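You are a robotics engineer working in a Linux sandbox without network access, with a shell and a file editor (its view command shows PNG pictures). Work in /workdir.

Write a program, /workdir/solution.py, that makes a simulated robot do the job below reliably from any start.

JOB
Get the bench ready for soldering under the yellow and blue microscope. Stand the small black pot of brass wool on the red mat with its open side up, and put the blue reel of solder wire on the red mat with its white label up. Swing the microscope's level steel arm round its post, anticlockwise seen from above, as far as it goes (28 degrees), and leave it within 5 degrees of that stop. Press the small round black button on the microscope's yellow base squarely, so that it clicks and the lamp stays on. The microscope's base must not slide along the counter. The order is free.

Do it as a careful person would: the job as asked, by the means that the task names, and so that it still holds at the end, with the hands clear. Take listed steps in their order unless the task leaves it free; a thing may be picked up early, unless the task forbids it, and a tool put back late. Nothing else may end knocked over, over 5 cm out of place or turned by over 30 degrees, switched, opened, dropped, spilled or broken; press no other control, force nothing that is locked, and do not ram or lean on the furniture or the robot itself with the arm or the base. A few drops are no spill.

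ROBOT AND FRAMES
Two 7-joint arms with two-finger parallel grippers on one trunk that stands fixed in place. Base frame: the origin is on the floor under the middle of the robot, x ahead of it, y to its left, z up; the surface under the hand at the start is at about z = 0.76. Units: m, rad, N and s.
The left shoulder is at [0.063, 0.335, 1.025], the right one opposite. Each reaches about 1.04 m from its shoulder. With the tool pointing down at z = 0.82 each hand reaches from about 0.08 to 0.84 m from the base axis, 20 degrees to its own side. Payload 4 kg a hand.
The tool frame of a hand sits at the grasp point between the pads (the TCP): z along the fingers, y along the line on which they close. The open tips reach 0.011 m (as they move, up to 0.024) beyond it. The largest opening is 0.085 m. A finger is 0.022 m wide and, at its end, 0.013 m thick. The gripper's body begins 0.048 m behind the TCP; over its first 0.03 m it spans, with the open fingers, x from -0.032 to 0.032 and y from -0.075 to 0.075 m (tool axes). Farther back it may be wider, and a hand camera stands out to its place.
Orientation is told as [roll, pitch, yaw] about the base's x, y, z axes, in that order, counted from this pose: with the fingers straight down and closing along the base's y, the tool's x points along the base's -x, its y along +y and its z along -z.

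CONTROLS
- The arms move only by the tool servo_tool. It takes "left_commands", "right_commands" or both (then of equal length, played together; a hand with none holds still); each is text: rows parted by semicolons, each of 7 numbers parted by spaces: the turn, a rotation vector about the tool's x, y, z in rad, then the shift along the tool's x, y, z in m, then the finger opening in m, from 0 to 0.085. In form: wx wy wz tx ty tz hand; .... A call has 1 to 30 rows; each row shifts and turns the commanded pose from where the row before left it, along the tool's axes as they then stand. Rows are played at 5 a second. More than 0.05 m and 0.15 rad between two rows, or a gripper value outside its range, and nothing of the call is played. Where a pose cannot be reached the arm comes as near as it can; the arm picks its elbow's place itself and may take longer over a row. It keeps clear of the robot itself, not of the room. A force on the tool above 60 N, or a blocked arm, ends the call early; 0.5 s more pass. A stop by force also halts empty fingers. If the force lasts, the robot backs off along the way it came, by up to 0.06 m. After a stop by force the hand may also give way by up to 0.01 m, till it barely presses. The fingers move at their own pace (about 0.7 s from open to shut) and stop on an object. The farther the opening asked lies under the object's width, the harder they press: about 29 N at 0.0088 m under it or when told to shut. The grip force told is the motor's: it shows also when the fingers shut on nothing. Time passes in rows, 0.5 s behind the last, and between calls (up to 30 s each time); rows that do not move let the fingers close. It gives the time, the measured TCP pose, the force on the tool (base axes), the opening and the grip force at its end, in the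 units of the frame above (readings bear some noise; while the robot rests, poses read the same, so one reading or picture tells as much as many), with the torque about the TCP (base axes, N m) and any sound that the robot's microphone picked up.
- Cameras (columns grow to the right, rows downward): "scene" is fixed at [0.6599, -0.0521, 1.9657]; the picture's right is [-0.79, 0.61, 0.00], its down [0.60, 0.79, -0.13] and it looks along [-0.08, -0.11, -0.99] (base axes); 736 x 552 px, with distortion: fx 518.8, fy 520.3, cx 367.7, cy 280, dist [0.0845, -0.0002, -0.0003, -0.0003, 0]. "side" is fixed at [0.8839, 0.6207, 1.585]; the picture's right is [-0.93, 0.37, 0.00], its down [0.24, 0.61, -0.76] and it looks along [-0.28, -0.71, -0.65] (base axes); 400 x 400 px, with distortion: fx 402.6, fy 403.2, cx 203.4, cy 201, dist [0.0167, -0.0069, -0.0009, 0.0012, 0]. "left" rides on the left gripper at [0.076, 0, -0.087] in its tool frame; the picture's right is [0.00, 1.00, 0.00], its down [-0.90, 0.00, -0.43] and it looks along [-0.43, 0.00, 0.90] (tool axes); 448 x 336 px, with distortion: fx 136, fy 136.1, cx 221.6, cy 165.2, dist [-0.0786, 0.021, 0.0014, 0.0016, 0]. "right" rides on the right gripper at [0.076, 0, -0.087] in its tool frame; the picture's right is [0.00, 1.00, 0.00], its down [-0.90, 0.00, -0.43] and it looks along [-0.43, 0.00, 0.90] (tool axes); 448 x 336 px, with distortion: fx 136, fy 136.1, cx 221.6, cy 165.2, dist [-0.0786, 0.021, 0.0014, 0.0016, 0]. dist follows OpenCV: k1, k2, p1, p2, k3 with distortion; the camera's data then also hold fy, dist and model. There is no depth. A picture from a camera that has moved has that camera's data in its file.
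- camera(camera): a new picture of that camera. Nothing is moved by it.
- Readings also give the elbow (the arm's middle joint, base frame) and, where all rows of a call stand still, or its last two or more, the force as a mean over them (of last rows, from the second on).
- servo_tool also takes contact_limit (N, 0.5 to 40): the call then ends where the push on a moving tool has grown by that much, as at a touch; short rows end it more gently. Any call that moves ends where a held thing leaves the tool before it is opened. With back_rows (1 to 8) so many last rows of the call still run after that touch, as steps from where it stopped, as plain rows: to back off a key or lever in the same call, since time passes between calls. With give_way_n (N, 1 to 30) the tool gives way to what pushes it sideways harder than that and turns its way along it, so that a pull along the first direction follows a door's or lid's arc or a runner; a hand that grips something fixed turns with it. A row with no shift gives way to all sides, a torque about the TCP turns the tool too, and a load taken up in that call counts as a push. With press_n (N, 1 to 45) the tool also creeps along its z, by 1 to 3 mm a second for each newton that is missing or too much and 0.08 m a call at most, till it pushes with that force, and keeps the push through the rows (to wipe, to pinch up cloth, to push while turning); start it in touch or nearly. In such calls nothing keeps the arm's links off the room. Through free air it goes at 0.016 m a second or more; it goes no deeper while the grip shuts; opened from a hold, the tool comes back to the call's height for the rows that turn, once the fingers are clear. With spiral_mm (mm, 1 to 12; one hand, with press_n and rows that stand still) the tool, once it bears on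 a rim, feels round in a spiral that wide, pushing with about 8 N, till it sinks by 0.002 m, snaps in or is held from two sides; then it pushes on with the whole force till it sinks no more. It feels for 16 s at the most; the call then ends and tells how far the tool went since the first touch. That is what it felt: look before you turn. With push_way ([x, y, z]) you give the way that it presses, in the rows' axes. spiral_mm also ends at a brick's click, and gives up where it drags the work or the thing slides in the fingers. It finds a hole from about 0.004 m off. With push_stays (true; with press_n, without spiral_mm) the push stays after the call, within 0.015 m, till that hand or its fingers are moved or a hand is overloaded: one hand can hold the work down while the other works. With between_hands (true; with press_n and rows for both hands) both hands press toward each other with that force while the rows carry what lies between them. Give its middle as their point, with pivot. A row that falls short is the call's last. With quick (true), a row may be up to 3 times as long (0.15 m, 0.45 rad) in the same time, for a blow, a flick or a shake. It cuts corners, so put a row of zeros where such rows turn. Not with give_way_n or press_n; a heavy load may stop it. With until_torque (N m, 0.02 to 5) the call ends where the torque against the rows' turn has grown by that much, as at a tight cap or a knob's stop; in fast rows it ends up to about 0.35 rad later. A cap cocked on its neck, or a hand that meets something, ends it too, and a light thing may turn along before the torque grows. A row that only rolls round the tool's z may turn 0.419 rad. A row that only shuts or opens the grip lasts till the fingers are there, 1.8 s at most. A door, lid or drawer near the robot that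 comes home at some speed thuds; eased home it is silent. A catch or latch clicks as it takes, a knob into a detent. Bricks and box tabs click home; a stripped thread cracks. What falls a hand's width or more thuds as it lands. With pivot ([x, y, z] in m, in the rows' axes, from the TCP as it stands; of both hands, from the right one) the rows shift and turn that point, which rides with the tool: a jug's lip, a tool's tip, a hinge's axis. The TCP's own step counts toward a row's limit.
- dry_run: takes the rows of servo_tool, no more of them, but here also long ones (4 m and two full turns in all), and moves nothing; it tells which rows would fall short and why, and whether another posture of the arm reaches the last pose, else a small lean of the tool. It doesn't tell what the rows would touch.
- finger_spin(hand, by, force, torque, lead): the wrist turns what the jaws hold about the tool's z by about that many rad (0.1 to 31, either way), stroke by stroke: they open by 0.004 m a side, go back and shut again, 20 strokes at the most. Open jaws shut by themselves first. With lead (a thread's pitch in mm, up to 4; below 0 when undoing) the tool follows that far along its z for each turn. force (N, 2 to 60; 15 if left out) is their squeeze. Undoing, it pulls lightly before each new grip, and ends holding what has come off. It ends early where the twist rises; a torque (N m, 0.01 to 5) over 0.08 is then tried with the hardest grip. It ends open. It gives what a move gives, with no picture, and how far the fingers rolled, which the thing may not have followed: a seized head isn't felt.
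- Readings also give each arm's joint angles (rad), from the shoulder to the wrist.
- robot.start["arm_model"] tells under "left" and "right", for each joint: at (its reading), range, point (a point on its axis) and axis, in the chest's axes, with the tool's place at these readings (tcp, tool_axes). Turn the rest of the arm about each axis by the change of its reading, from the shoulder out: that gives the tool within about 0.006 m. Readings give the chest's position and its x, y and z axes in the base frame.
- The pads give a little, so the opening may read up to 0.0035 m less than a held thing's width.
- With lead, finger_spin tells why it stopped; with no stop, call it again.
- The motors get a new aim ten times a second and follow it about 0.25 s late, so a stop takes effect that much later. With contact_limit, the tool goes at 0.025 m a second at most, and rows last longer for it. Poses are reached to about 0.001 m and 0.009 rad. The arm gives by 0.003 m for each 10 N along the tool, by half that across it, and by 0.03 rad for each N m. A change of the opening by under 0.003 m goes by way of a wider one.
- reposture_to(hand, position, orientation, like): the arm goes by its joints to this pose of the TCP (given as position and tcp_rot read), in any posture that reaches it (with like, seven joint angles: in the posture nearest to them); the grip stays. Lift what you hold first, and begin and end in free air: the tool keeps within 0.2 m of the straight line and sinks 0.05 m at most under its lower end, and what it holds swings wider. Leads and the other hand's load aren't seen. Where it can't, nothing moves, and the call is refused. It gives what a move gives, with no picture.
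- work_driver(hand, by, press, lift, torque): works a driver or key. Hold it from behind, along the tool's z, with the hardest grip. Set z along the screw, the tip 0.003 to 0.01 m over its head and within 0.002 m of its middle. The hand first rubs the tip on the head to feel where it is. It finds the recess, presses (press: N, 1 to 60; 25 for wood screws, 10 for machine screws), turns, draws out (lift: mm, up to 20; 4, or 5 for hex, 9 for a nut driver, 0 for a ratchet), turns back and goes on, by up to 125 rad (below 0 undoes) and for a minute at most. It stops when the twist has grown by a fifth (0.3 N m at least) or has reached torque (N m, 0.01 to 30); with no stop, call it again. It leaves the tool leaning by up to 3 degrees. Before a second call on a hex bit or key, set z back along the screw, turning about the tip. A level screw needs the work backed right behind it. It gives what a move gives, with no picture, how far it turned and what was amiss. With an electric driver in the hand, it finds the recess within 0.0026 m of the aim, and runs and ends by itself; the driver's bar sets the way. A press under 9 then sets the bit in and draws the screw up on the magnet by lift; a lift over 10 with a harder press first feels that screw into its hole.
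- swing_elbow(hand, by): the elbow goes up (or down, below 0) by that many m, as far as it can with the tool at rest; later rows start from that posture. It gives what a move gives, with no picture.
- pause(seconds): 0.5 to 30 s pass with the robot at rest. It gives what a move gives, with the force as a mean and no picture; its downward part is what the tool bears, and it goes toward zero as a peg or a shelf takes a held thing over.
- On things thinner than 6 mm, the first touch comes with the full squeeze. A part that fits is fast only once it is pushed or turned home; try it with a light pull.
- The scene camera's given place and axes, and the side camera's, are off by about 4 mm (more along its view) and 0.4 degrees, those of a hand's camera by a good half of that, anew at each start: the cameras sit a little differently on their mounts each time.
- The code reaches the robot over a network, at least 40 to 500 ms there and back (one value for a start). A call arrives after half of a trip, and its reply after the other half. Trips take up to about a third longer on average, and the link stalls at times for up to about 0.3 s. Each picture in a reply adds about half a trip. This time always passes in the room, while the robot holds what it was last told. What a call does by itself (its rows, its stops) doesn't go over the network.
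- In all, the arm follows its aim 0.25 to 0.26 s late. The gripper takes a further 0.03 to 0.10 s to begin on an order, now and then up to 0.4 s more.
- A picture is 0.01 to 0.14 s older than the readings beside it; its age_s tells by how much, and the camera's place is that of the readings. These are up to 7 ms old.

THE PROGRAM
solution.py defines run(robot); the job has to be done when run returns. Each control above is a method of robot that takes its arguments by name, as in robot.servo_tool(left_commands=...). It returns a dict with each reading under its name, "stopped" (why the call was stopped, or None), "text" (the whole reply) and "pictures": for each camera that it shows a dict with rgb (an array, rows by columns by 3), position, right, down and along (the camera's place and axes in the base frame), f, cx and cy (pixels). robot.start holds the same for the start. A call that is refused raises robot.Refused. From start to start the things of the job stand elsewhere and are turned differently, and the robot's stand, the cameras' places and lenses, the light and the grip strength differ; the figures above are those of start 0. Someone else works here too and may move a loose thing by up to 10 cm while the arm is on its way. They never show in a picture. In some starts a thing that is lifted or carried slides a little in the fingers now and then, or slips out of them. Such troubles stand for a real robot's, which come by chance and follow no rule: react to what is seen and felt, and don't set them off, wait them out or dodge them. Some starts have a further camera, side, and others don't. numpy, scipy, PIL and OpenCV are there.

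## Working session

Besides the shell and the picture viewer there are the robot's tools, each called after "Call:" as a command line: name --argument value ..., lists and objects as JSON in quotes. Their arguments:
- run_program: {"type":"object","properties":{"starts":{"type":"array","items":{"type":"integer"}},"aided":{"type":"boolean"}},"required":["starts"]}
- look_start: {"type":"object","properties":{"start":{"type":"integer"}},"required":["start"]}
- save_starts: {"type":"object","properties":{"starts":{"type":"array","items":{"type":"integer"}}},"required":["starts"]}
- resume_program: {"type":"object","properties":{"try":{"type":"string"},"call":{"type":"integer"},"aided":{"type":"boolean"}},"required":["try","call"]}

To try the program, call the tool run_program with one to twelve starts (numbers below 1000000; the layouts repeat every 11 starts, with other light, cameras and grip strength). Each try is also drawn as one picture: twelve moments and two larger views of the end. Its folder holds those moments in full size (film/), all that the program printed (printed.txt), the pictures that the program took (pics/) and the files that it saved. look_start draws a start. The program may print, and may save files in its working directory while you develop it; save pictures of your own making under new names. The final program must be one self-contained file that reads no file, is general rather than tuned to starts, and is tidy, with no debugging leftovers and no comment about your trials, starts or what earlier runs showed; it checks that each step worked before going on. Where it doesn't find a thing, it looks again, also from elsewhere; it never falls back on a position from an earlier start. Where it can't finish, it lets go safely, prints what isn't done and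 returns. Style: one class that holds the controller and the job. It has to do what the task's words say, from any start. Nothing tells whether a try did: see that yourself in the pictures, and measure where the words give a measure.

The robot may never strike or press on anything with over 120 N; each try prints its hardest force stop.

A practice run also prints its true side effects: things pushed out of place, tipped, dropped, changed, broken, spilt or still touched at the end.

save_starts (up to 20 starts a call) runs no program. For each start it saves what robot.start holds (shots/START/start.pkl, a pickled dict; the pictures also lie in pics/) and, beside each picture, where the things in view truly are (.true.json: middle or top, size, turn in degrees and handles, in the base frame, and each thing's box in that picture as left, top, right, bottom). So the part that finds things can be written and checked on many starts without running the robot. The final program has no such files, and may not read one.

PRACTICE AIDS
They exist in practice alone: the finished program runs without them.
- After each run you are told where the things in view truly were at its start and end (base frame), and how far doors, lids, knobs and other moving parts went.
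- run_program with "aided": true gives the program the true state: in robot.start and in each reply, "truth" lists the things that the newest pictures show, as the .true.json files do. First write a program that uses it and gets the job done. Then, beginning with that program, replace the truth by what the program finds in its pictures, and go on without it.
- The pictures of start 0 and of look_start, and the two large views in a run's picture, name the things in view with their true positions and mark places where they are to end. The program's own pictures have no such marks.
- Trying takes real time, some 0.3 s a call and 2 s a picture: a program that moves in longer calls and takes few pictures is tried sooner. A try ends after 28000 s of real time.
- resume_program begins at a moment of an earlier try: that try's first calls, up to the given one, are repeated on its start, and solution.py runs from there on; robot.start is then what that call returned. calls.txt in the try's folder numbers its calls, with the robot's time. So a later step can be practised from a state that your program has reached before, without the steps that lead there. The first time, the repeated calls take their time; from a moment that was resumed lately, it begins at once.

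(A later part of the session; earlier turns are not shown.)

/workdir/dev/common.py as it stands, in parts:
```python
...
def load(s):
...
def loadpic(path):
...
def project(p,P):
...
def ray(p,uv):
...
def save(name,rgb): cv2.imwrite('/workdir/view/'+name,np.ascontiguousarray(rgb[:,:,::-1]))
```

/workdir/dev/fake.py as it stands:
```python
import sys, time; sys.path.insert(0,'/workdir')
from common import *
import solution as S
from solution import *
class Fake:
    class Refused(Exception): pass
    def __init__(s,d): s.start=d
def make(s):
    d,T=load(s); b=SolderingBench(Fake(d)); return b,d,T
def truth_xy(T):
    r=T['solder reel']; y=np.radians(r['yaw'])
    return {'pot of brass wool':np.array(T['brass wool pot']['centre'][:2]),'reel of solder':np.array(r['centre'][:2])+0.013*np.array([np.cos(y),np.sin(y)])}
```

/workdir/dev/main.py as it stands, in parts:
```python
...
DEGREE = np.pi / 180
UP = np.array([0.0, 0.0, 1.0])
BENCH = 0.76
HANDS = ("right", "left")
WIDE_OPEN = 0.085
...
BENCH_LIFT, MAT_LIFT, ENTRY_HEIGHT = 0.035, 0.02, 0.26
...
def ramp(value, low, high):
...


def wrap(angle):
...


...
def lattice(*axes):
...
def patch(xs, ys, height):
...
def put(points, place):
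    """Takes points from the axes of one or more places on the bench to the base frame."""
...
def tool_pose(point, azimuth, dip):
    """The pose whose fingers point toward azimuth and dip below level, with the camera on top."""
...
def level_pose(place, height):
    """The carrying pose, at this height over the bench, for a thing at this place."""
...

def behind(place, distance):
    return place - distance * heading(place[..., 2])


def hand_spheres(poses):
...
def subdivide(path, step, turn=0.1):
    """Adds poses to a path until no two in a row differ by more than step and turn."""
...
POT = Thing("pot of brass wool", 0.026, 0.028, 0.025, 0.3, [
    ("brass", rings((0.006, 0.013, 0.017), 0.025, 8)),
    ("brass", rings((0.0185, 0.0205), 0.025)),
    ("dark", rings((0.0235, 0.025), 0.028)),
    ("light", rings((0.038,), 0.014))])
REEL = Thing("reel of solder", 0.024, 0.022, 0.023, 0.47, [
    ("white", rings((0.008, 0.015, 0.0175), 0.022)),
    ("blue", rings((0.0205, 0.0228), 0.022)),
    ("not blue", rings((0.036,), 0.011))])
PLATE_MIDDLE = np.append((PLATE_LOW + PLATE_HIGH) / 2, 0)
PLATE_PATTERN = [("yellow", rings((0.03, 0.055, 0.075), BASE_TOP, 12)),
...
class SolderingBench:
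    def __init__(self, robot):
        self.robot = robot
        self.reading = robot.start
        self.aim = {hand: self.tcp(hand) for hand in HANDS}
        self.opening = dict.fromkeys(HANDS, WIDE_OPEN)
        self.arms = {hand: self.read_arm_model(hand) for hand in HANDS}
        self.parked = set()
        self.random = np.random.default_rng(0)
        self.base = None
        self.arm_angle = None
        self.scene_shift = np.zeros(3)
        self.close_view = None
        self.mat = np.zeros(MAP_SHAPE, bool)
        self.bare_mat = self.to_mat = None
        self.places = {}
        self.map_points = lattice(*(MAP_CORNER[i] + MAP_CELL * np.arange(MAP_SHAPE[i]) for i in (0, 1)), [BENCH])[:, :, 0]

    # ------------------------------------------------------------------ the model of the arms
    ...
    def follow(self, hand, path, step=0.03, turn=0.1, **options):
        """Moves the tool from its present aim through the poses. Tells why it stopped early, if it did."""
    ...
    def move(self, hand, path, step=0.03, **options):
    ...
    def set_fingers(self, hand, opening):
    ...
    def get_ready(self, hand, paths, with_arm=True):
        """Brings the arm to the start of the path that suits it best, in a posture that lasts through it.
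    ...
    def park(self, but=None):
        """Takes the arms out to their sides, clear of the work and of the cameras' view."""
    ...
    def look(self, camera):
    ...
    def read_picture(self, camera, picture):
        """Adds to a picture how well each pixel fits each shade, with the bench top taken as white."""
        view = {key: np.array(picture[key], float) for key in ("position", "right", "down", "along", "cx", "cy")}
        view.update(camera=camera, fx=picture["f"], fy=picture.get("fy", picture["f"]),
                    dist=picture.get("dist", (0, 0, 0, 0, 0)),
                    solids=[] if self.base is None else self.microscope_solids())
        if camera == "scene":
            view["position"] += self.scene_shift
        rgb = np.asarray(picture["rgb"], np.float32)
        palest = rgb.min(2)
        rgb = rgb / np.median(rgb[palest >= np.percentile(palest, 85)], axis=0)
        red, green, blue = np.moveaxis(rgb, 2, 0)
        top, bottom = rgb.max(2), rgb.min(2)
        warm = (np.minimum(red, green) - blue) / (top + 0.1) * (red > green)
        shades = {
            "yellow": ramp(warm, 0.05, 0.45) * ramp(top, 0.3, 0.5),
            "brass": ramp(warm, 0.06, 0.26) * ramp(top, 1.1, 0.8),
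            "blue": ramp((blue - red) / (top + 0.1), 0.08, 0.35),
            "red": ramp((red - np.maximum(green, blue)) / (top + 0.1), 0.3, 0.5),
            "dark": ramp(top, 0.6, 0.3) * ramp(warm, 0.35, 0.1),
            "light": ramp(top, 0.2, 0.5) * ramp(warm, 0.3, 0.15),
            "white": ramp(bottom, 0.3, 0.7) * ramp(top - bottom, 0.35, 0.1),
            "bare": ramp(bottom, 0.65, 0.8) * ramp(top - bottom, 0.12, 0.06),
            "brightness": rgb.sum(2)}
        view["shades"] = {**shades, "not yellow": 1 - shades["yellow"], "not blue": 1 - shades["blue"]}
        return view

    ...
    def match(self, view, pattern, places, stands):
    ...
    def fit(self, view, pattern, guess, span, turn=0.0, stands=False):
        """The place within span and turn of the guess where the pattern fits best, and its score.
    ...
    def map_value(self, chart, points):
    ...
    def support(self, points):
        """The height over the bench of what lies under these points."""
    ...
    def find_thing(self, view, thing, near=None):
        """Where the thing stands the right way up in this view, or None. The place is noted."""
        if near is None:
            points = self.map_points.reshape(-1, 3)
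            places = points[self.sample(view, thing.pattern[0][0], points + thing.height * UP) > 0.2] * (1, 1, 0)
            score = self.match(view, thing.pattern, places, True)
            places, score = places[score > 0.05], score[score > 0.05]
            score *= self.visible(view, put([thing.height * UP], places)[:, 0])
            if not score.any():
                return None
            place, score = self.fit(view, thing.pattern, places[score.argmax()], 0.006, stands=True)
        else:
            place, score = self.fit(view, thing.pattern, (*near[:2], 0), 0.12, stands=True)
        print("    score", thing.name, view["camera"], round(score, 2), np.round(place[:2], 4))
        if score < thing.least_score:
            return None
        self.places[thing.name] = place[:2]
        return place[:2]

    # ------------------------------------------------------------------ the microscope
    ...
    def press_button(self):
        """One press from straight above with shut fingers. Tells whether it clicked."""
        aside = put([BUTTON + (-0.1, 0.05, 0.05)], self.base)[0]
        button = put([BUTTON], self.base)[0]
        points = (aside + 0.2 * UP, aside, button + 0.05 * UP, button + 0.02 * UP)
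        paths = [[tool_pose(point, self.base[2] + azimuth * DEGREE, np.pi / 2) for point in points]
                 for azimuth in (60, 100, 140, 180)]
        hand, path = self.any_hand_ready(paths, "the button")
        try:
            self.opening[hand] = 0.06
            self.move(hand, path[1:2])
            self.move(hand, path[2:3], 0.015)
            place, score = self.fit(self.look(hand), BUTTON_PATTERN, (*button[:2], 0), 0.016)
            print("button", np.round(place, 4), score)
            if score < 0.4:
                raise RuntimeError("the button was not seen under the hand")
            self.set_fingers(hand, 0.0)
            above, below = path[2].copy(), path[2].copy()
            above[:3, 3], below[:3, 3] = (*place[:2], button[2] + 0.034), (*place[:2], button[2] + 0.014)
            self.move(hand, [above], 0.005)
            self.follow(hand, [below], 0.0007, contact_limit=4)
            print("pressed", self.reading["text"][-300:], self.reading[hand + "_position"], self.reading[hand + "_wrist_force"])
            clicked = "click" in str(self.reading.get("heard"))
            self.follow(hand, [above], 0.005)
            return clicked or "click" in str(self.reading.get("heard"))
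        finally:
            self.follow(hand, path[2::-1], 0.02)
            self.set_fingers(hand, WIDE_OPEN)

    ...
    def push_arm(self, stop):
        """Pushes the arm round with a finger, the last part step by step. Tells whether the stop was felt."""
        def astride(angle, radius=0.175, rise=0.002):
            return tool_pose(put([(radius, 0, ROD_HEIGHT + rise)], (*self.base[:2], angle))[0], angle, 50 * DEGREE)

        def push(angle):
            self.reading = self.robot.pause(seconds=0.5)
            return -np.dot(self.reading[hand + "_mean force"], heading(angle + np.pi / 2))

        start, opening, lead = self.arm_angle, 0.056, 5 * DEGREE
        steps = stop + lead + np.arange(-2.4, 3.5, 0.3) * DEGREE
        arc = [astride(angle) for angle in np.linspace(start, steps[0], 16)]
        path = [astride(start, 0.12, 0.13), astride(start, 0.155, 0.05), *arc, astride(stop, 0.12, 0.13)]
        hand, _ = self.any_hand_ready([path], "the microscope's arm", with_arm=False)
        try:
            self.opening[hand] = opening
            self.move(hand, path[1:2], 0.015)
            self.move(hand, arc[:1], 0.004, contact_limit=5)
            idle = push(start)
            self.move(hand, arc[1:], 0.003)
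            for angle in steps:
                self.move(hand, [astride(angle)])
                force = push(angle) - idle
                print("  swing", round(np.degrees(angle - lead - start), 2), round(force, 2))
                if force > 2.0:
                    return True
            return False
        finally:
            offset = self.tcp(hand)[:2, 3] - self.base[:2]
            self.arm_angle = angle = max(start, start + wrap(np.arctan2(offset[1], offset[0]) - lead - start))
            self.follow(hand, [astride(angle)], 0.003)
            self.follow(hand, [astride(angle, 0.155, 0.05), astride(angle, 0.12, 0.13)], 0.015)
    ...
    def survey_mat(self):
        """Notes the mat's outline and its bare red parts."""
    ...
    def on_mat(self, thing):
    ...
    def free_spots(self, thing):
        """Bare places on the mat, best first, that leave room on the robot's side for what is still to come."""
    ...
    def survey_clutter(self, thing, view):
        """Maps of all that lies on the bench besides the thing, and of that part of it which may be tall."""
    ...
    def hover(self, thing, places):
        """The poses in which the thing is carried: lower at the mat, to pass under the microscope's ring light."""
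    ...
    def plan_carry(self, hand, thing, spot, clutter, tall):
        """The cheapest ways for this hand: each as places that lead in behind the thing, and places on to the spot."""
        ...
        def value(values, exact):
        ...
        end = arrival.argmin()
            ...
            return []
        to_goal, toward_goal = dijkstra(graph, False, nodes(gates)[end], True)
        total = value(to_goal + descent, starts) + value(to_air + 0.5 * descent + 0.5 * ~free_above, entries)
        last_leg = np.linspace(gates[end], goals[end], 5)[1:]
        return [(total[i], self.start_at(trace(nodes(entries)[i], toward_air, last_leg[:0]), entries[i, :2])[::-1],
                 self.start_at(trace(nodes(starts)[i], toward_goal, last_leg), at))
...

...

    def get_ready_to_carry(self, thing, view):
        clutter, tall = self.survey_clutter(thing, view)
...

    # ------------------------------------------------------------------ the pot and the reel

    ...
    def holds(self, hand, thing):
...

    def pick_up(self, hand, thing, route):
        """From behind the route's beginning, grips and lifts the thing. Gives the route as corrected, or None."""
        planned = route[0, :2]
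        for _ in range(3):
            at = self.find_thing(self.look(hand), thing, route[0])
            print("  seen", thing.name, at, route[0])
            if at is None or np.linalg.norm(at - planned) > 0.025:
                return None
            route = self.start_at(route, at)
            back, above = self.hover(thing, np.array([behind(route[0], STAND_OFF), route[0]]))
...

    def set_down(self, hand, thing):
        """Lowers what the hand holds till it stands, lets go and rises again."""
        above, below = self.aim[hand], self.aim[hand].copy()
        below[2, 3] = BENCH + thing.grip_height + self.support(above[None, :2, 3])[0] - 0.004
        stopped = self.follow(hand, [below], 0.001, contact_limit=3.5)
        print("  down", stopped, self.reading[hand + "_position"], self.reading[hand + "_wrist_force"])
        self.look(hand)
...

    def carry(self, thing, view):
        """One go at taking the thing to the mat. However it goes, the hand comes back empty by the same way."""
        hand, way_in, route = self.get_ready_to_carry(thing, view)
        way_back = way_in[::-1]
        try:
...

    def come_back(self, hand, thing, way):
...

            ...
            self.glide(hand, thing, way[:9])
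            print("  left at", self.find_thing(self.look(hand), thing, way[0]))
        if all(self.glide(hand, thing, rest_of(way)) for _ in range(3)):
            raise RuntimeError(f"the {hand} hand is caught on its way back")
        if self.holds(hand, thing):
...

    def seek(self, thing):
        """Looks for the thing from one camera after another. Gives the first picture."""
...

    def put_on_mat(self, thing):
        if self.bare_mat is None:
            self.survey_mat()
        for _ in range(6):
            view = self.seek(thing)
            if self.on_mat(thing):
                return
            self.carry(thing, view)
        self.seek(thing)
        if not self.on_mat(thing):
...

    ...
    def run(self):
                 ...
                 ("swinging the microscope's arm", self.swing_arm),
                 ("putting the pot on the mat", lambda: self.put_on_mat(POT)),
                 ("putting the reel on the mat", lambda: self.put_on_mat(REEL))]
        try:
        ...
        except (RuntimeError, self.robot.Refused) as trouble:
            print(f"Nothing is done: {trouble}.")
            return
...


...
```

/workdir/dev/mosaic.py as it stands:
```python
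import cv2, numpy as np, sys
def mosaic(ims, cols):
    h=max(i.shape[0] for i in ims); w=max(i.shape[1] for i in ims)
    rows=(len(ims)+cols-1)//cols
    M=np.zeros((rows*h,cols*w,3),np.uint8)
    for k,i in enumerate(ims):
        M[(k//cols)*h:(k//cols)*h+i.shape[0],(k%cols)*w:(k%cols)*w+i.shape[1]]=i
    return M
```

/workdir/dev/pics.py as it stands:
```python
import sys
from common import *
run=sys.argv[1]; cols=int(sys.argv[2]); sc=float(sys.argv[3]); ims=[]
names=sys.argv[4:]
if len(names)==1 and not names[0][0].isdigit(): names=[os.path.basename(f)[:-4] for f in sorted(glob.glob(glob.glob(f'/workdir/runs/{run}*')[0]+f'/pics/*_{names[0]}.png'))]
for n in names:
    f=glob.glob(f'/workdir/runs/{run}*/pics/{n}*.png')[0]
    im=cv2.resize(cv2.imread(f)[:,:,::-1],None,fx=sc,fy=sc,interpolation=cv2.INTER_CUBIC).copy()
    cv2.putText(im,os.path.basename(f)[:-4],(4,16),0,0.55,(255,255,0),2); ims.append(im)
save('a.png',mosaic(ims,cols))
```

View /workdir/view/a.png

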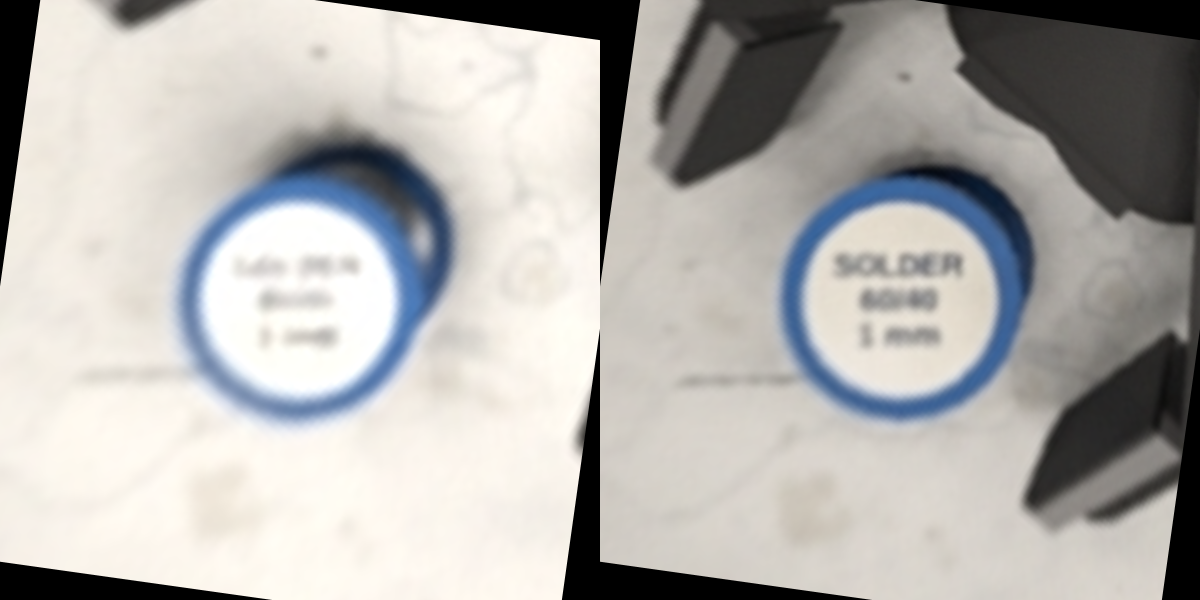

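```bash
cd /workdir/dev; cat build.sh; cp main.py main_v1.py; python - <<'E'
import re
s=open('main.py').read()
def rep(a,b,n=1):
    global s
    assert s.count(a)==n,(a,s.count(a))
    s=s.replace(a,b)

rep('''PLATE_MIDDLE = np.append''','''LABEL_PATTERN = [
    ("thin line", np.concatenate([patch((-0.007, 0.007, 8), (y, y + 0.002, 2), REEL.height) for y in (-0.008, -0.001, 0.006)])),
    ("thin line", np.concatenate([patch((x, x + 0.003, 3), (0.006, 0.008, 2), REEL.height) for x in (-0.012, 0.009)])),
    ("thin line", patch((-0.047, -0.027, 12), (-0.019, -0.019, 1), 0.017)),
    ("no line", np.concatenate([patch((-0.007, 0.007, 8), (-0.0035, 0.0035, 2), REEL.height),
                                patch((-0.012, 0.012, 2), (-0.007, 0.0, 4), REEL.height)]))]
TAIL_FROM_LABEL, TAIL_TOLERANCE = 216 * DEGREE, 33 * DEGREE
PLATE_MIDDLE = np.append''')
rep('''        self.places = {}
''','''        self.places = {}
        self.tail = None
''')
rep('''            "brightness": rgb.sum(2)}
        view["shades"] = {**shades, "not yellow": 1 - shades["yellow"], "not blue": 1 - shades["blue"]}
''','''            "thin line": ramp(1 - brightness / (ndimage.grey_closing(brightness, 5) + 0.1), 0.02, 0.3),
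            "brightness": brightness}
        view["shades"] = {**shades, "not yellow": 1 - shades["yellow"], "not blue": 1 - shades["blue"],
                          "no line": 1 - shades["thin line"]}
''')
rep('''        top, bottom = rgb.max(2), rgb.min(2)
''','''        top, bottom, brightness = rgb.max(2), rgb.min(2), rgb.sum(2)
''')
open('main.py','w').write(s)
E
./build.sh; cat > t_tail.py <<'E'
from fake import *
import itertools
b,d,T=make(3); b.base=np.array([0.65,-0.22,0]); b.arm_angle=0.66
for run,names in (('010_start3',['184','188']),('010_start0',None),('009_start0',None),('007_start0',None)):
  for f in sorted(glob.glob(f'/workdir/runs/{run}/pics/*_right.png')):
    s=int(run[-1]); d,T=load(s); p=loadpic(f); tx=truth_xy(T)['reel of solder']
    if np.linalg.norm(p['position']-(*tx,0.78))>0.25: continue
    v=b.read_picture('right',p)
    pl,sc=b.fit(v,REEL.pattern,(*tx,0),0.01)
    if sc<0.6: continue
    yaws=np.radians(np.arange(0,360,2)); sh=np.arange(-2,3)*0.0005
    P=pl+lattice(sh,sh,yaws); sc2=b.match(v,LABEL_PATTERN,P.reshape(-1,3),False).reshape(25,-1).max(0)**(1/3)
    i=sc2.argmax(); far=np.abs(wrap(yaws-yaws[i]))>0.35
    print(run,os.path.basename(f),round(np.linalg.norm(p['position']-(*tx,0.78)),3),'err',round(np.degrees(wrap(yaws[i]-np.radians(T['solder reel']['yaw']))),1),'best',round(sc2[i],3),'second',round(sc2[far].max(),3))
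E
python t_tail.py
```

```text
#!/bin/bash
cd /workdir; cat dev/main.py "$@" > solution.py
010_start3 041_right.png 0.21 err 8.0 best 0.375 second 0.285
010_start3 143_right.png 0.234 err -2.0 best 0.361 second 0.255
010_start3 184_right.png 0.178 err 0.0 best 0.359 second 0.186
010_start3 188_right.png 0.122 err 0.0 best 0.617 second 0.335
010_start0 131_right.png 0.227 err 12.0 best 0.459 second 0.425
010_start0 135_right.png 0.247 err 10.0 best 0.494 second 0.402
010_start0 181_right.png 0.184 err 8.0 best 0.387 second 0.253
010_start0 185_right.png 0.122 err 6.0 best 0.566 second 0.354
007_start0 185_right.png 0.152 err 0.0 best 0.524 second 0.257
007_start0 189_right.png 0.121 err 0.0 best 0.615 second 0.348
```

```bash
cd /workdir/dev; grep -v swing ../runs/010_start0/printed.txt | cut -c1-200 | tail -32; python pics.py 010_start0 2 2 131 135 181 185
```

```text
  arm angle 61.83258580121404 147.4
short 4.247833759392387
    score reel of solder scene 0.81 [ 0.2754 -0.1054]
    score pot of brass wool scene 0.61 [ 0.4355 -0.1743]
plans pot of brass wool right [ 0.4355 -0.1743] [0.2824 0.2499] [(1.59, 80, 25, 7), (1.78, -65, 25, 7), (1.89, -75, 25, 7), (1.96, -60, 25, 7), (2.03, -80, 25, 7)]
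    score pot of brass wool right 0.7 [ 0.4325 -0.1763]
  seen pot of brass wool [ 0.43249166 -0.17629607] [ 0.43549166 -0.17434488  1.39616589]
    score pot of brass wool right 0.9 [ 0.4324 -0.1773]
  low [ 0.43240127 -0.17729607]
  grip 0.0503 28.3
  carried None 0.0503 [0.8791, -0.0263, 0.8042]
  down stopped in row 19 (right hand): the force on the tool changed by as much as was asked; the commanded pose now lies on the row's line, as far along as the tool got [0.8794, -0.0251, 0.791] [1.3,
    score pot of brass wool right 0.49 [ 0.8879 -0.0212]
  left at [ 0.88787636 -0.02122848]
    score reel of solder scene 0.81 [ 0.2754 -0.1054]
    score pot of brass wool scene 0.43 [ 0.89   -0.0206]
Done: putting the pot on the mat.
    score pot of brass wool scene 0.43 [ 0.89   -0.0206]
    score reel of solder scene 0.82 [ 0.2754 -0.1054]
plans reel of solder right [ 0.2754 -0.1054] [0.2244 0.2479] [(1.36, -50, 25, 7), (1.44, 115, 25, 7), (1.65, 105, 25, 7), (1.79, -60, 25, 7), (1.86, 120, 25, 7)]
    score reel of solder right 0.86 [ 0.2729 -0.1044]
  seen reel of solder [ 0.27286331 -0.10444187] [ 0.27544991 -0.10540492  2.00712864]
    score reel of solder right 0.93 [ 0.2732 -0.1054]
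  low [ 0.27318602 -0.10544187]
  grip 0.0476 28.5
  carried None 0.0476 [0.822, -0.0276, 0.8029]
  down stopped in row 20 (right hand): the force on the tool changed by as much as was asked; the commanded pose now lies on the row's line, as far along as the tool got [0.8231, -0.0276, 0.7876] [-0.
    score reel of solder right 0.67 [ 0.833  -0.0246]
  left at [ 0.83299892 -0.02455682]
    score pot of brass wool scene 0.45 [ 0.89   -0.0206]
    score reel of solder scene 0.65 [ 0.8338 -0.0242]
Done: putting the reel on the mat.
```

View /workdir/view/a.png

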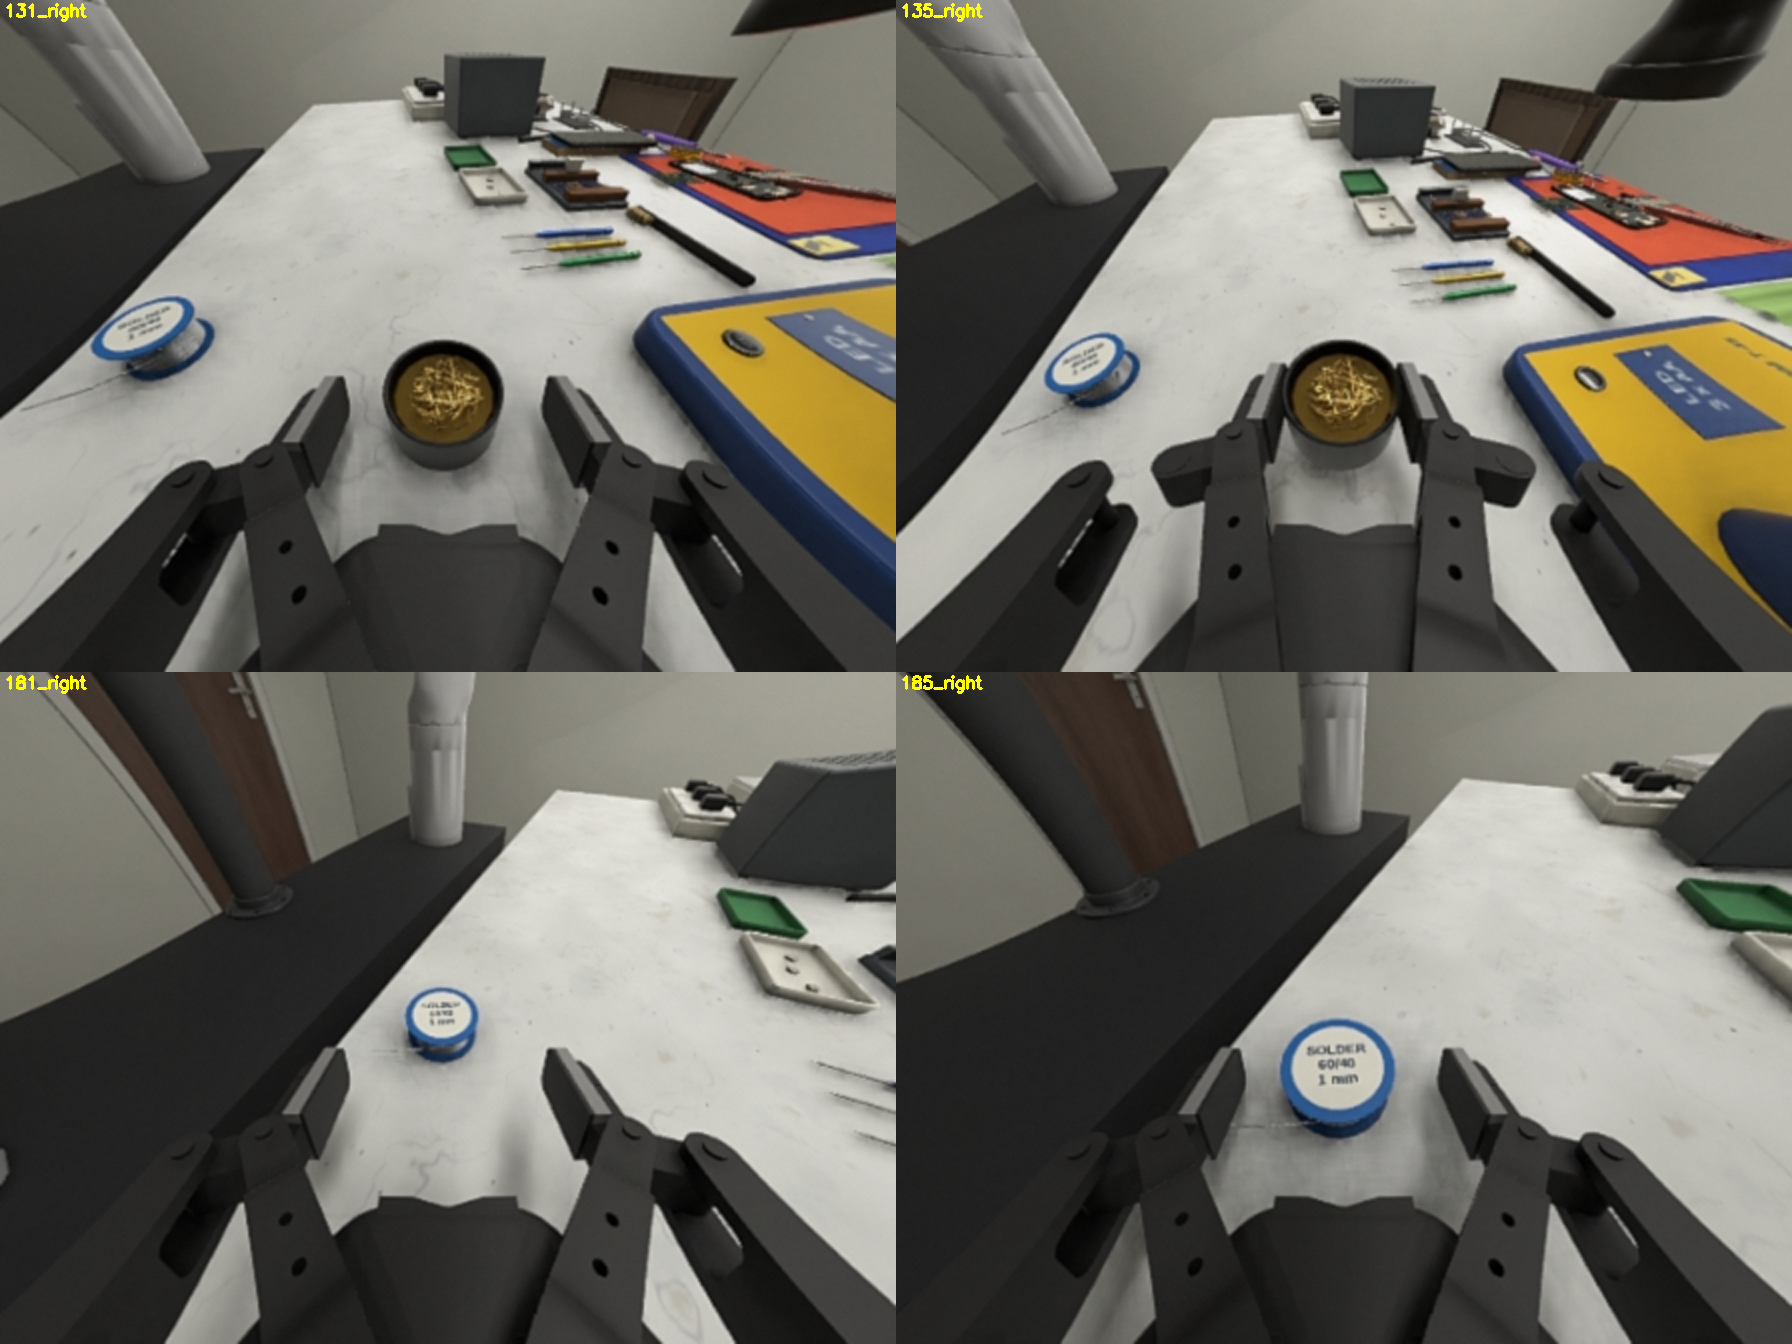

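```bash
cd /workdir/dev; python - <<'E'
from common import *
R='/workdir/runs/010_start0/pics/'
P=[(loadpic(R+'131_right.png'),(21/2,410/2)),(loadpic(R+'135_right.png'),((1001-896)/2,434/2)),(loadpic(R+'181_right.png'),(371/2,(1051-672)/2))]
A=np.zeros((3,3)); B=np.zeros(3)
for p,u in P:
    d=ray(p,np.array(u)-0.25); M=np.eye(3)-np.outer(d,d); A+=M; B+=M@p['position']
t=np.linalg.solve(A,B); c=np.array([0.2732,-0.1054]); y=np.radians(28); Rm=np.array([[np.cos(y),np.sin(y)],[-np.sin(y),np.cos(y)]])
print(t, Rm@(t[:2]-c))
E
python - <<'E'
s=open('/workdir/dev/main.py').read()
s=s.replace('''    ("thin line", patch((-0.047, -0.027, 12), (-0.019, -0.019, 1), 0.017)),
''','').replace('"thin line"','"ink"').replace('"no line"','"no ink"')
open('/workdir/dev/main.py','w').write(s)
E
./build.sh; sed -i 's/\*\*(1\/3)/**(1\/2)/' t_tail.py; python t_tail.py
```

```text
[ 0.24696735 -0.15200801  0.78287896] [-0.04504319 -0.02883694]
010_start3 041_right.png 0.21 err 2.0 best 0.515 second 0.322
010_start3 143_right.png 0.234 err 2.0 best 0.444 second 0.307
010_start3 184_right.png 0.178 err 2.0 best 0.413 second 0.246
010_start3 188_right.png 0.122 err 2.0 best 0.742 second 0.375
010_start0 131_right.png 0.227 err 2.0 best 0.698 second 0.397
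010_start0 135_right.png 0.247 err 2.0 best 0.688 second 0.385
010_start0 181_right.png 0.184 err 0.0 best 0.701 second 0.382
010_start0 185_right.png 0.122 err 0.0 best 0.798 second 0.404
007_start0 185_right.png 0.152 err 0.0 best 0.55 second 0.336
007_start0 189_right.png 0.121 err 4.0 best 0.729 second 0.391
```

```bash
cd /workdir/dev; python - <<'E'
from common import *
ims=[]
for run,c,yaw,names in (('010_start0',(0.2732,-0.1054),28,('131','135','181','185')),('010_start3',(0.4685,-0.1816),98,('184','188','143','041'))):
  for n in names:
    p=loadpic(f'/workdir/runs/{run}/pics/{n}_right.png'); y=np.radians(yaw); Rm=np.array([[np.cos(y),-np.sin(y)],[np.sin(y),np.cos(y)]])
    W=lambda u,v,h: np.array([*(np.array(c)+Rm@(u,v)),0.76+h])
    m=project(p,W(-0.015,-0.005,0.015)); r=int(0.055*136/((W(0,0,0.015)-p['position'])@p['along']))+6; k=440/(2*r)
    M=np.array([[k,0,220-k*m[0]],[0,k,220-k*m[1]]]); im=cv2.warpAffine(p['rgb'],M,(440,440),flags=cv2.INTER_CUBIC)
    for q,col in ((W(-0.049,-0.019,0.017),(255,0,0)),(W(0,-0.019,0.011),(0,255,0)),(W(0,0,0.022),(255,0,255))):
        u=M@np.append(project(p,q),1); cv2.circle(im,tuple(int(round(t)) for t in u),4,col,1)
    ims.append(im)
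save('a.png',mosaic(ims,4))
E
```

```text
(no output)
```

View /workdir/view/a.png

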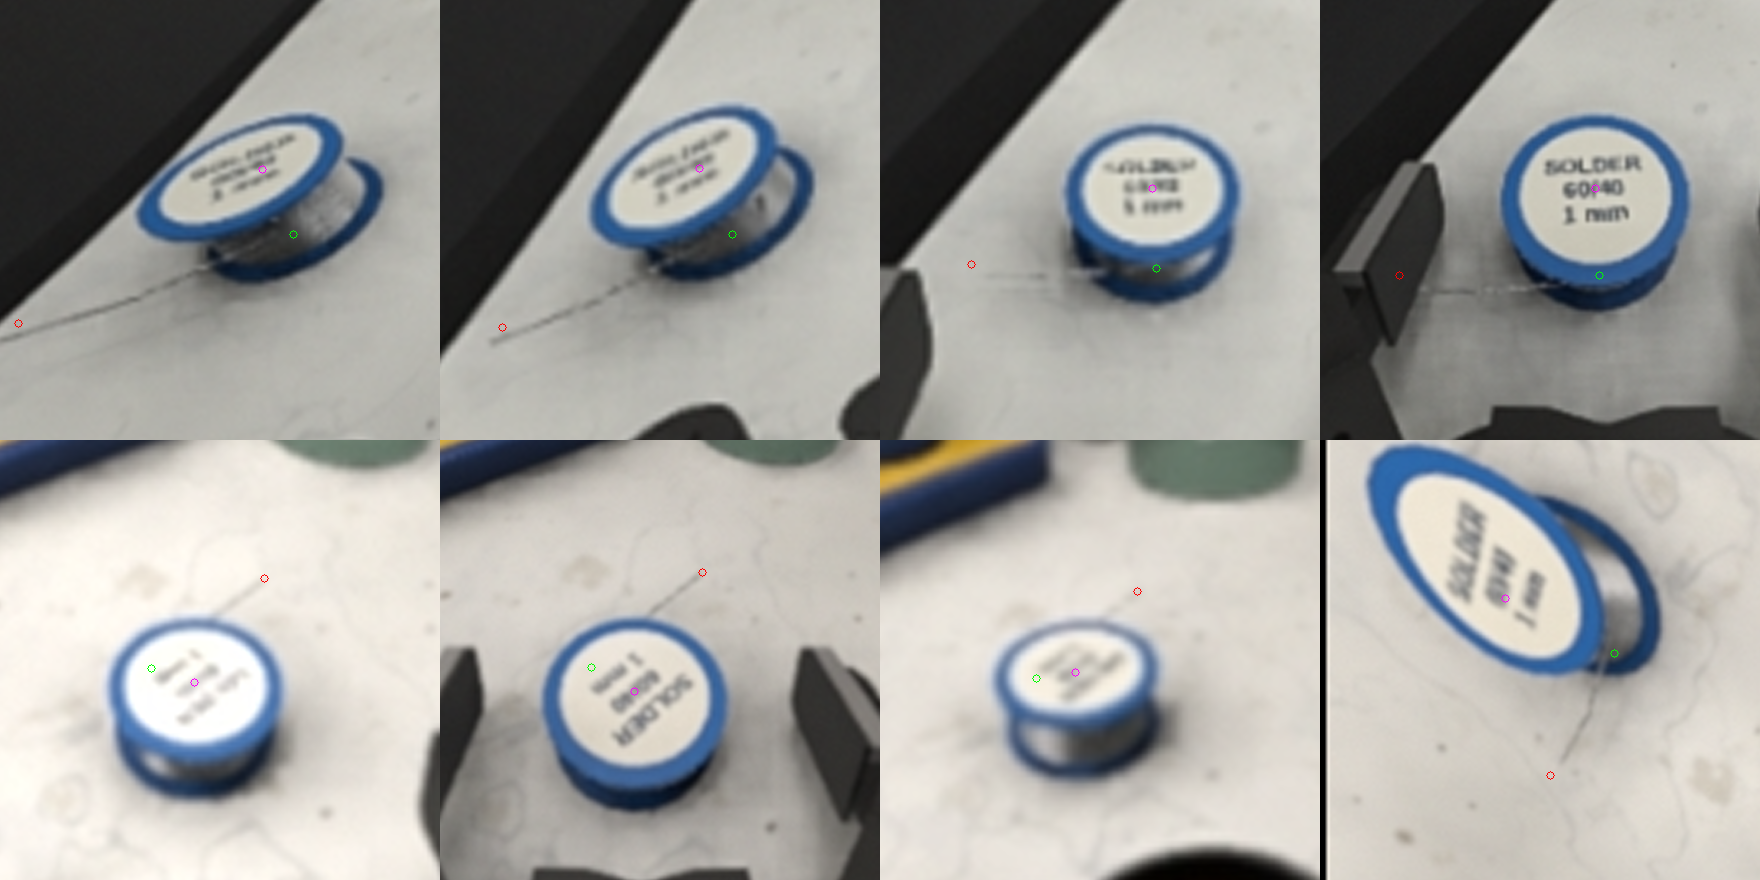

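```bash
cd /workdir/dev; python - <<'E'
import re
s=open('main.py').read()
def rep(a,b,n=1):
    global s
    assert s.count(a)==n,(a,s.count(a))
    s=s.replace(a,b)

rep('''        print("    score", thing.name, view["camera"], round(score, 2), np.round(place[:2], 4))
        if score < thing.least_score:
            return None
        self.places[thing.name] = place[:2]
        return place[:2]
''','''        print("    score", thing.name, view["camera"], round(score, 2), np.round(place[:2], 4), self.reading["t"])  # DEBUG
        if score < thing.least_score:
            return None
        self.places[thing.name] = place[:2]
        if thing is REEL and np.linalg.norm(view["position"] - put([REEL.height * UP], place)) < 0.22:
            label, score = self.fit(view, LABEL_PATTERN, place, 0.002, np.pi, stands=True)
            self.tail = label[2] + TAIL_FROM_LABEL if score > 0.08 else self.tail
            print("    label", round(label[2] / DEGREE), round(score, 3))  # DEBUG
        return place[:2]
''')
rep('''        total = value(to_goal + descent, starts) + value(to_air + 0.5 * descent + 0.5 * ~free_above, entries)
''','''        total = value(to_goal + descent, starts) + value(to_air + 0.5 * descent + 0.5 * ~free_above, entries)
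        total += 1.0 * (np.abs(self.tail_error(thing, azimuths)) > 0.8 * TAIL_TOLERANCE)
''')
a=s.index('    def get_ready_to_carry'); b=s.index('    # ------------------------------------------------------------------ the pot and the reel')
s=s[:a]+'''    def tail_error(self, thing, azimuth):
        """How far the reel's stiff wire end has to turn to be clear of the fingers, and later of the pot.

        It is to point ahead of the level hand, or back at it if the pot is on the mat already.
        """
        if thing is not REEL or self.tail is None:
            return 0 * azimuth
        return wrap(azimuth + np.pi * self.on_mat(POT) - self.tail)

    def plans(self, thing, clutter, tall):
        for hand, spot in itertools.product(HANDS, self.free_spots(thing)):
            plans = self.plan_carry(hand, thing, spot, clutter, tall)
            print("plans", thing.name, hand, np.round(self.places[thing.name], 4), np.round(spot - self.base[:2], 4), [(round(float(c), 2), round(r[0, 2] / DEGREE), round(r[-1, 2] / DEGREE), len(w)) for c, w, r in plans])  # DEBUG
            for _, way_in, route in plans:
                yield hand, way_in, route

'''+s[b:]

rep('''    def pick_up(self, hand, thing, route):''','''    def turn_reel(self, by, tall):
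        """Looks at the reel from above and turns it on the spot by this angle. Tells whether a hand could get there."""
        def over(azimuth, height):
            return tool_pose(np.append(at, floor + height), azimuth, np.pi / 2)

        def way(azimuth):
            turning = [over(azimuth + share * by, 0.027) for share in (0, 0.5, 1)]
            return [over(azimuth, 0.3), over(azimuth, 0.08), *turning, over(azimuth + by, 0.08), over(azimuth + by, 0.3)]

        at, tail = self.places[REEL.name], self.tail
        floor = BENCH + self.support(at[None])[0]
        azimuths = np.arange(6) * np.pi / 3 if tail is None else tail + np.array([-35, 5, 145, 185]) * DEGREE
        risks = [self.map_value(tall, hand_spheres(subdivide(way(azimuth)[2:5], 1))).max() for azimuth in azimuths]
        azimuths = azimuths[risks < np.min(risks) + 0.2]
        for hand in HANDS:
            self.park(but=hand)
            index = self.get_ready(hand, [way(azimuth) for azimuth in azimuths])
            if index is not None:
                break
        else:
            return False
        try:
            self.move(hand, way(azimuths[index])[1:2], 0.02)
            seen = self.find_thing(self.look(hand), REEL, at)
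            print("  from above", seen, "turn by", round(by / DEGREE))  # DEBUG
            if by and seen is not None and np.linalg.norm(seen - at) < 0.02 and abs(wrap(self.tail - tail)) < 0.3:
                at = seen
                path = way(azimuths[index])
                self.opening[hand] = 2 * REEL.radius + 0.016
                self.move(hand, path[1:2], 0.005)
                if not self.follow(hand, path[2:3], 0.004, contact_limit=4):
                    self.set_fingers(hand, 2 * REEL.radius - 0.01)
                    print("  top grip", self.reading[hand + "_gripper_width"], self.reading[hand + "_finger_force"])  # DEBUG
                    if self.holds(hand, REEL):
                        self.follow(hand, path[3:5], turn=0.08, until_torque=0.5)
                        print("  turned", self.reading["stopped"])  # DEBUG
                    self.set_fingers(hand, 2 * REEL.radius + 0.016)
                self.move(hand, [raised(self.aim[hand], floor + 0.08)], 0.008)
                self.find_thing(self.look(hand), REEL, at)
        finally:
            self.set_fingers(hand, WIDE_OPEN)
            self.follow(hand, [raised(self.aim[hand], floor + 0.3)], 0.025)
        return True

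    def pick_up(self, hand, thing, route):''')
rep('''def behind(place, distance):''','''def raised(pose, z):
    pose = pose.copy()
    pose[2, 3] = z
    return pose


def behind(place, distance):''')
rep('''        planned = route[0, :2]
''','''        planned, tail_error = route[0, :2], abs(self.tail_error(thing, route[0, 2]))
''')
rep('''            if at is None or np.linalg.norm(at - planned) > 0.025:
                return None
''','''            if (at is None or np.linalg.norm(at - planned) > 0.025
                    or abs(self.tail_error(thing, route[0, 2])) > max(tail_error, TAIL_TOLERANCE) + 0.1):
                return None
''')
rep('''        above, below = self.aim[hand], self.aim[hand].copy()
        below[2, 3] = BENCH + thing.grip_height + self.support(above[None, :2, 3])[0] - 0.004
''','''        above = self.aim[hand]
        below = raised(above, BENCH + thing.grip_height + self.support(above[None, :2, 3])[0] - 0.004)
''')
rep('''    def carry(self, thing, view):
        """One go at taking the thing to the mat. However it goes, the hand comes back empty by the same way."""
        hand, way_in, route = self.get_ready_to_carry(thing, view)
''','''    def carry(self, hand, thing, way_in, route):
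        """Takes the thing along the route. However it goes, the hand comes back empty by the same way."""
''')
rep('''    def put_on_mat(self, thing):
        if self.bare_mat is None:
            self.survey_mat()
        for _ in range(6):
            view = self.seek(thing)
            if self.on_mat(thing):
                return
            self.carry(thing, view)
''','''    def try_to_place(self, thing, view):
        """One go at taking the thing to the mat, or at turning the reel so that it can be taken there."""
        clutter, tall = self.survey_clutter(thing, view)
        if thing is REEL and self.tail is None and self.turn_reel(0, tall) and self.tail is not None:
            return
        for hand, way_in, route in self.plans(thing, clutter, tall):
            error = self.tail_error(thing, route[0, 2])
            if abs(error) > TAIL_TOLERANCE and self.turn_reel(error, tall):
                return
            path = [level_pose(way_in[0], ENTRY_HEIGHT), *self.hover(thing, way_in),
                    level_pose(route[0], thing.grip_height), *self.hover(thing, route),
                    level_pose(route[-1], thing.grip_height)]
            self.park(but=hand)
            if self.get_ready(hand, [path]) is not None:
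                self.carry(hand, thing, way_in, route)
                return
        raise RuntimeError("neither arm has a safe way to a bare place on the mat")

    def put_on_mat(self, thing):
        if self.bare_mat is None:
            self.survey_mat()
        for _ in range(8):
            view = self.seek(thing)
            if self.on_mat(thing):
                return
            self.try_to_place(thing, view)
''')
rep('''                 ("putting the pot on the mat", lambda: self.put_on_mat(POT)),
                 ("putting the reel on the mat", lambda: self.put_on_mat(REEL))]''','''                 ("putting the reel on the mat", lambda: self.put_on_mat(REEL)),
                 ("putting the pot on the mat", lambda: self.put_on_mat(POT))]''')
rep('''            print("  left at", self.find_thing(self.look(hand), thing, way[0]))
''','''            self.find_thing(self.look(hand), thing, way[0])
            print("  left at", self.places.get(thing.name))
''')
rep("216 * DEGREE, 33","217 * DEGREE, 33")
rep("start, opening, lead = self.arm_angle, 0.056, 5 * DEGREE","start, opening, lead = self.arm_angle, 0.056, 6 * DEGREE")
rep('''        self.look(hand)
        self.set_fingers(hand, 2 * thing.radius + 0.01)''','''        self.look(hand)  # DEBUG
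        self.set_fingers(hand, 2 * thing.radius + 0.01)''')
rep('''            self.look(hand)
''','''            self.look(hand)  # DEBUG
''',2)
out=[]
for l in s.split('\n'):
    if l.strip().startswith('print(') and 'DEBUG' not in l and not l.strip().startswith('print(f"'): l+='  # DEBUG'
    out.append(l)
s='\n'.join(out)
s=s.replace('''print("  swing", round(np.degrees(angle - lead - start), 2), round(force, 2))''','''force > 1.2 and print("  swing", round(np.degrees(angle - lead - start), 2), round(force, 2))''')
s=s.replace('''print("pressed", self.reading["text"][-300:], ''','''print("pressed", self.reading.get("heard"), ''')
s=s.replace('''print("  down", stopped, ''','''print("  down", bool(stopped), ''')
open('main.py','w').write(s)
E
cat > build.sh <<'E'
#!/bin/bash
# build.sh [extra.py]  -> dev version;  build.sh final -> without the debug lines
cd /workdir
if [ "$1" = final ]; then grep -v '# DEBUG$' dev/main.py > solution.py; else cat dev/main.py "$@" > solution.py; fi
python -c "import ast;ast.parse(open('/workdir/solution.py').read())"
E
./build.sh; grep -n DEBUG main.py | cut -c1-120
```

```text
557:        print("    score", thing.name, view["camera"], round(score, 2), np.round(place[:2], 4), self.reading["t"])  
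564:            print("    label", round(label[2] / DEGREE), round(score, 3))  # DEBUG
589:        print("microscope", np.round(rough, 4), np.round(exact, 4), np.degrees(angle))  # DEBUG
615:            print("button", np.round(place, 4), score)  # DEBUG
623:            print("pressed", self.reading.get("heard"), self.reading[hand + "_position"], self.reading[hand + "_wris
639:            print("lamp", clicked, gain)  # DEBUG
676:                force > 1.2 and print("  swing", round(np.degrees(angle - lead - start), 2), round(force, 2))  # DEB
693:            print("  arm angle", np.degrees(angle), self.reading["t"])  # DEBUG
703:            print("short", np.degrees(short))  # DEBUG
870:            print("plans", thing.name, hand, np.round(self.places[thing.name], 4), np.round(spot - self.base[:2], 4)
916:            print("  from above", seen, "turn by", round(by / DEGREE))  # DEBUG
924:                    print("  top grip", self.reading[hand + "_gripper_width"], self.reading[hand + "_finger_force"])
927:                        print("  turned", self.reading["stopped"])  # DEBUG
941:            print("  seen", thing.name, at, route[0])  # DEBUG
951:                print("  low", again)  # DEBUG
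954:                    print("  grip", self.reading[hand + "_gripper_width"], self.reading[hand + "_finger_force"])  # 
958:            print("  no grip", self.reading["stopped"])  # DEBUG
967:        print("  down", bool(stopped), self.reading[hand + "_position"], self.reading[hand + "_wrist_force"])  # DEB
968:        self.look(hand)  # DEBUG
984:            self.look(hand)  # DEBUG
986:            print("  carried", stopped, self.reading[hand + "_gripper_width"], self.reading[hand + "_position"])  # 
987:            self.look(hand)  # DEBUG
1004:            print("  left at", self.places.get(thing.name))  # DEBUG
```

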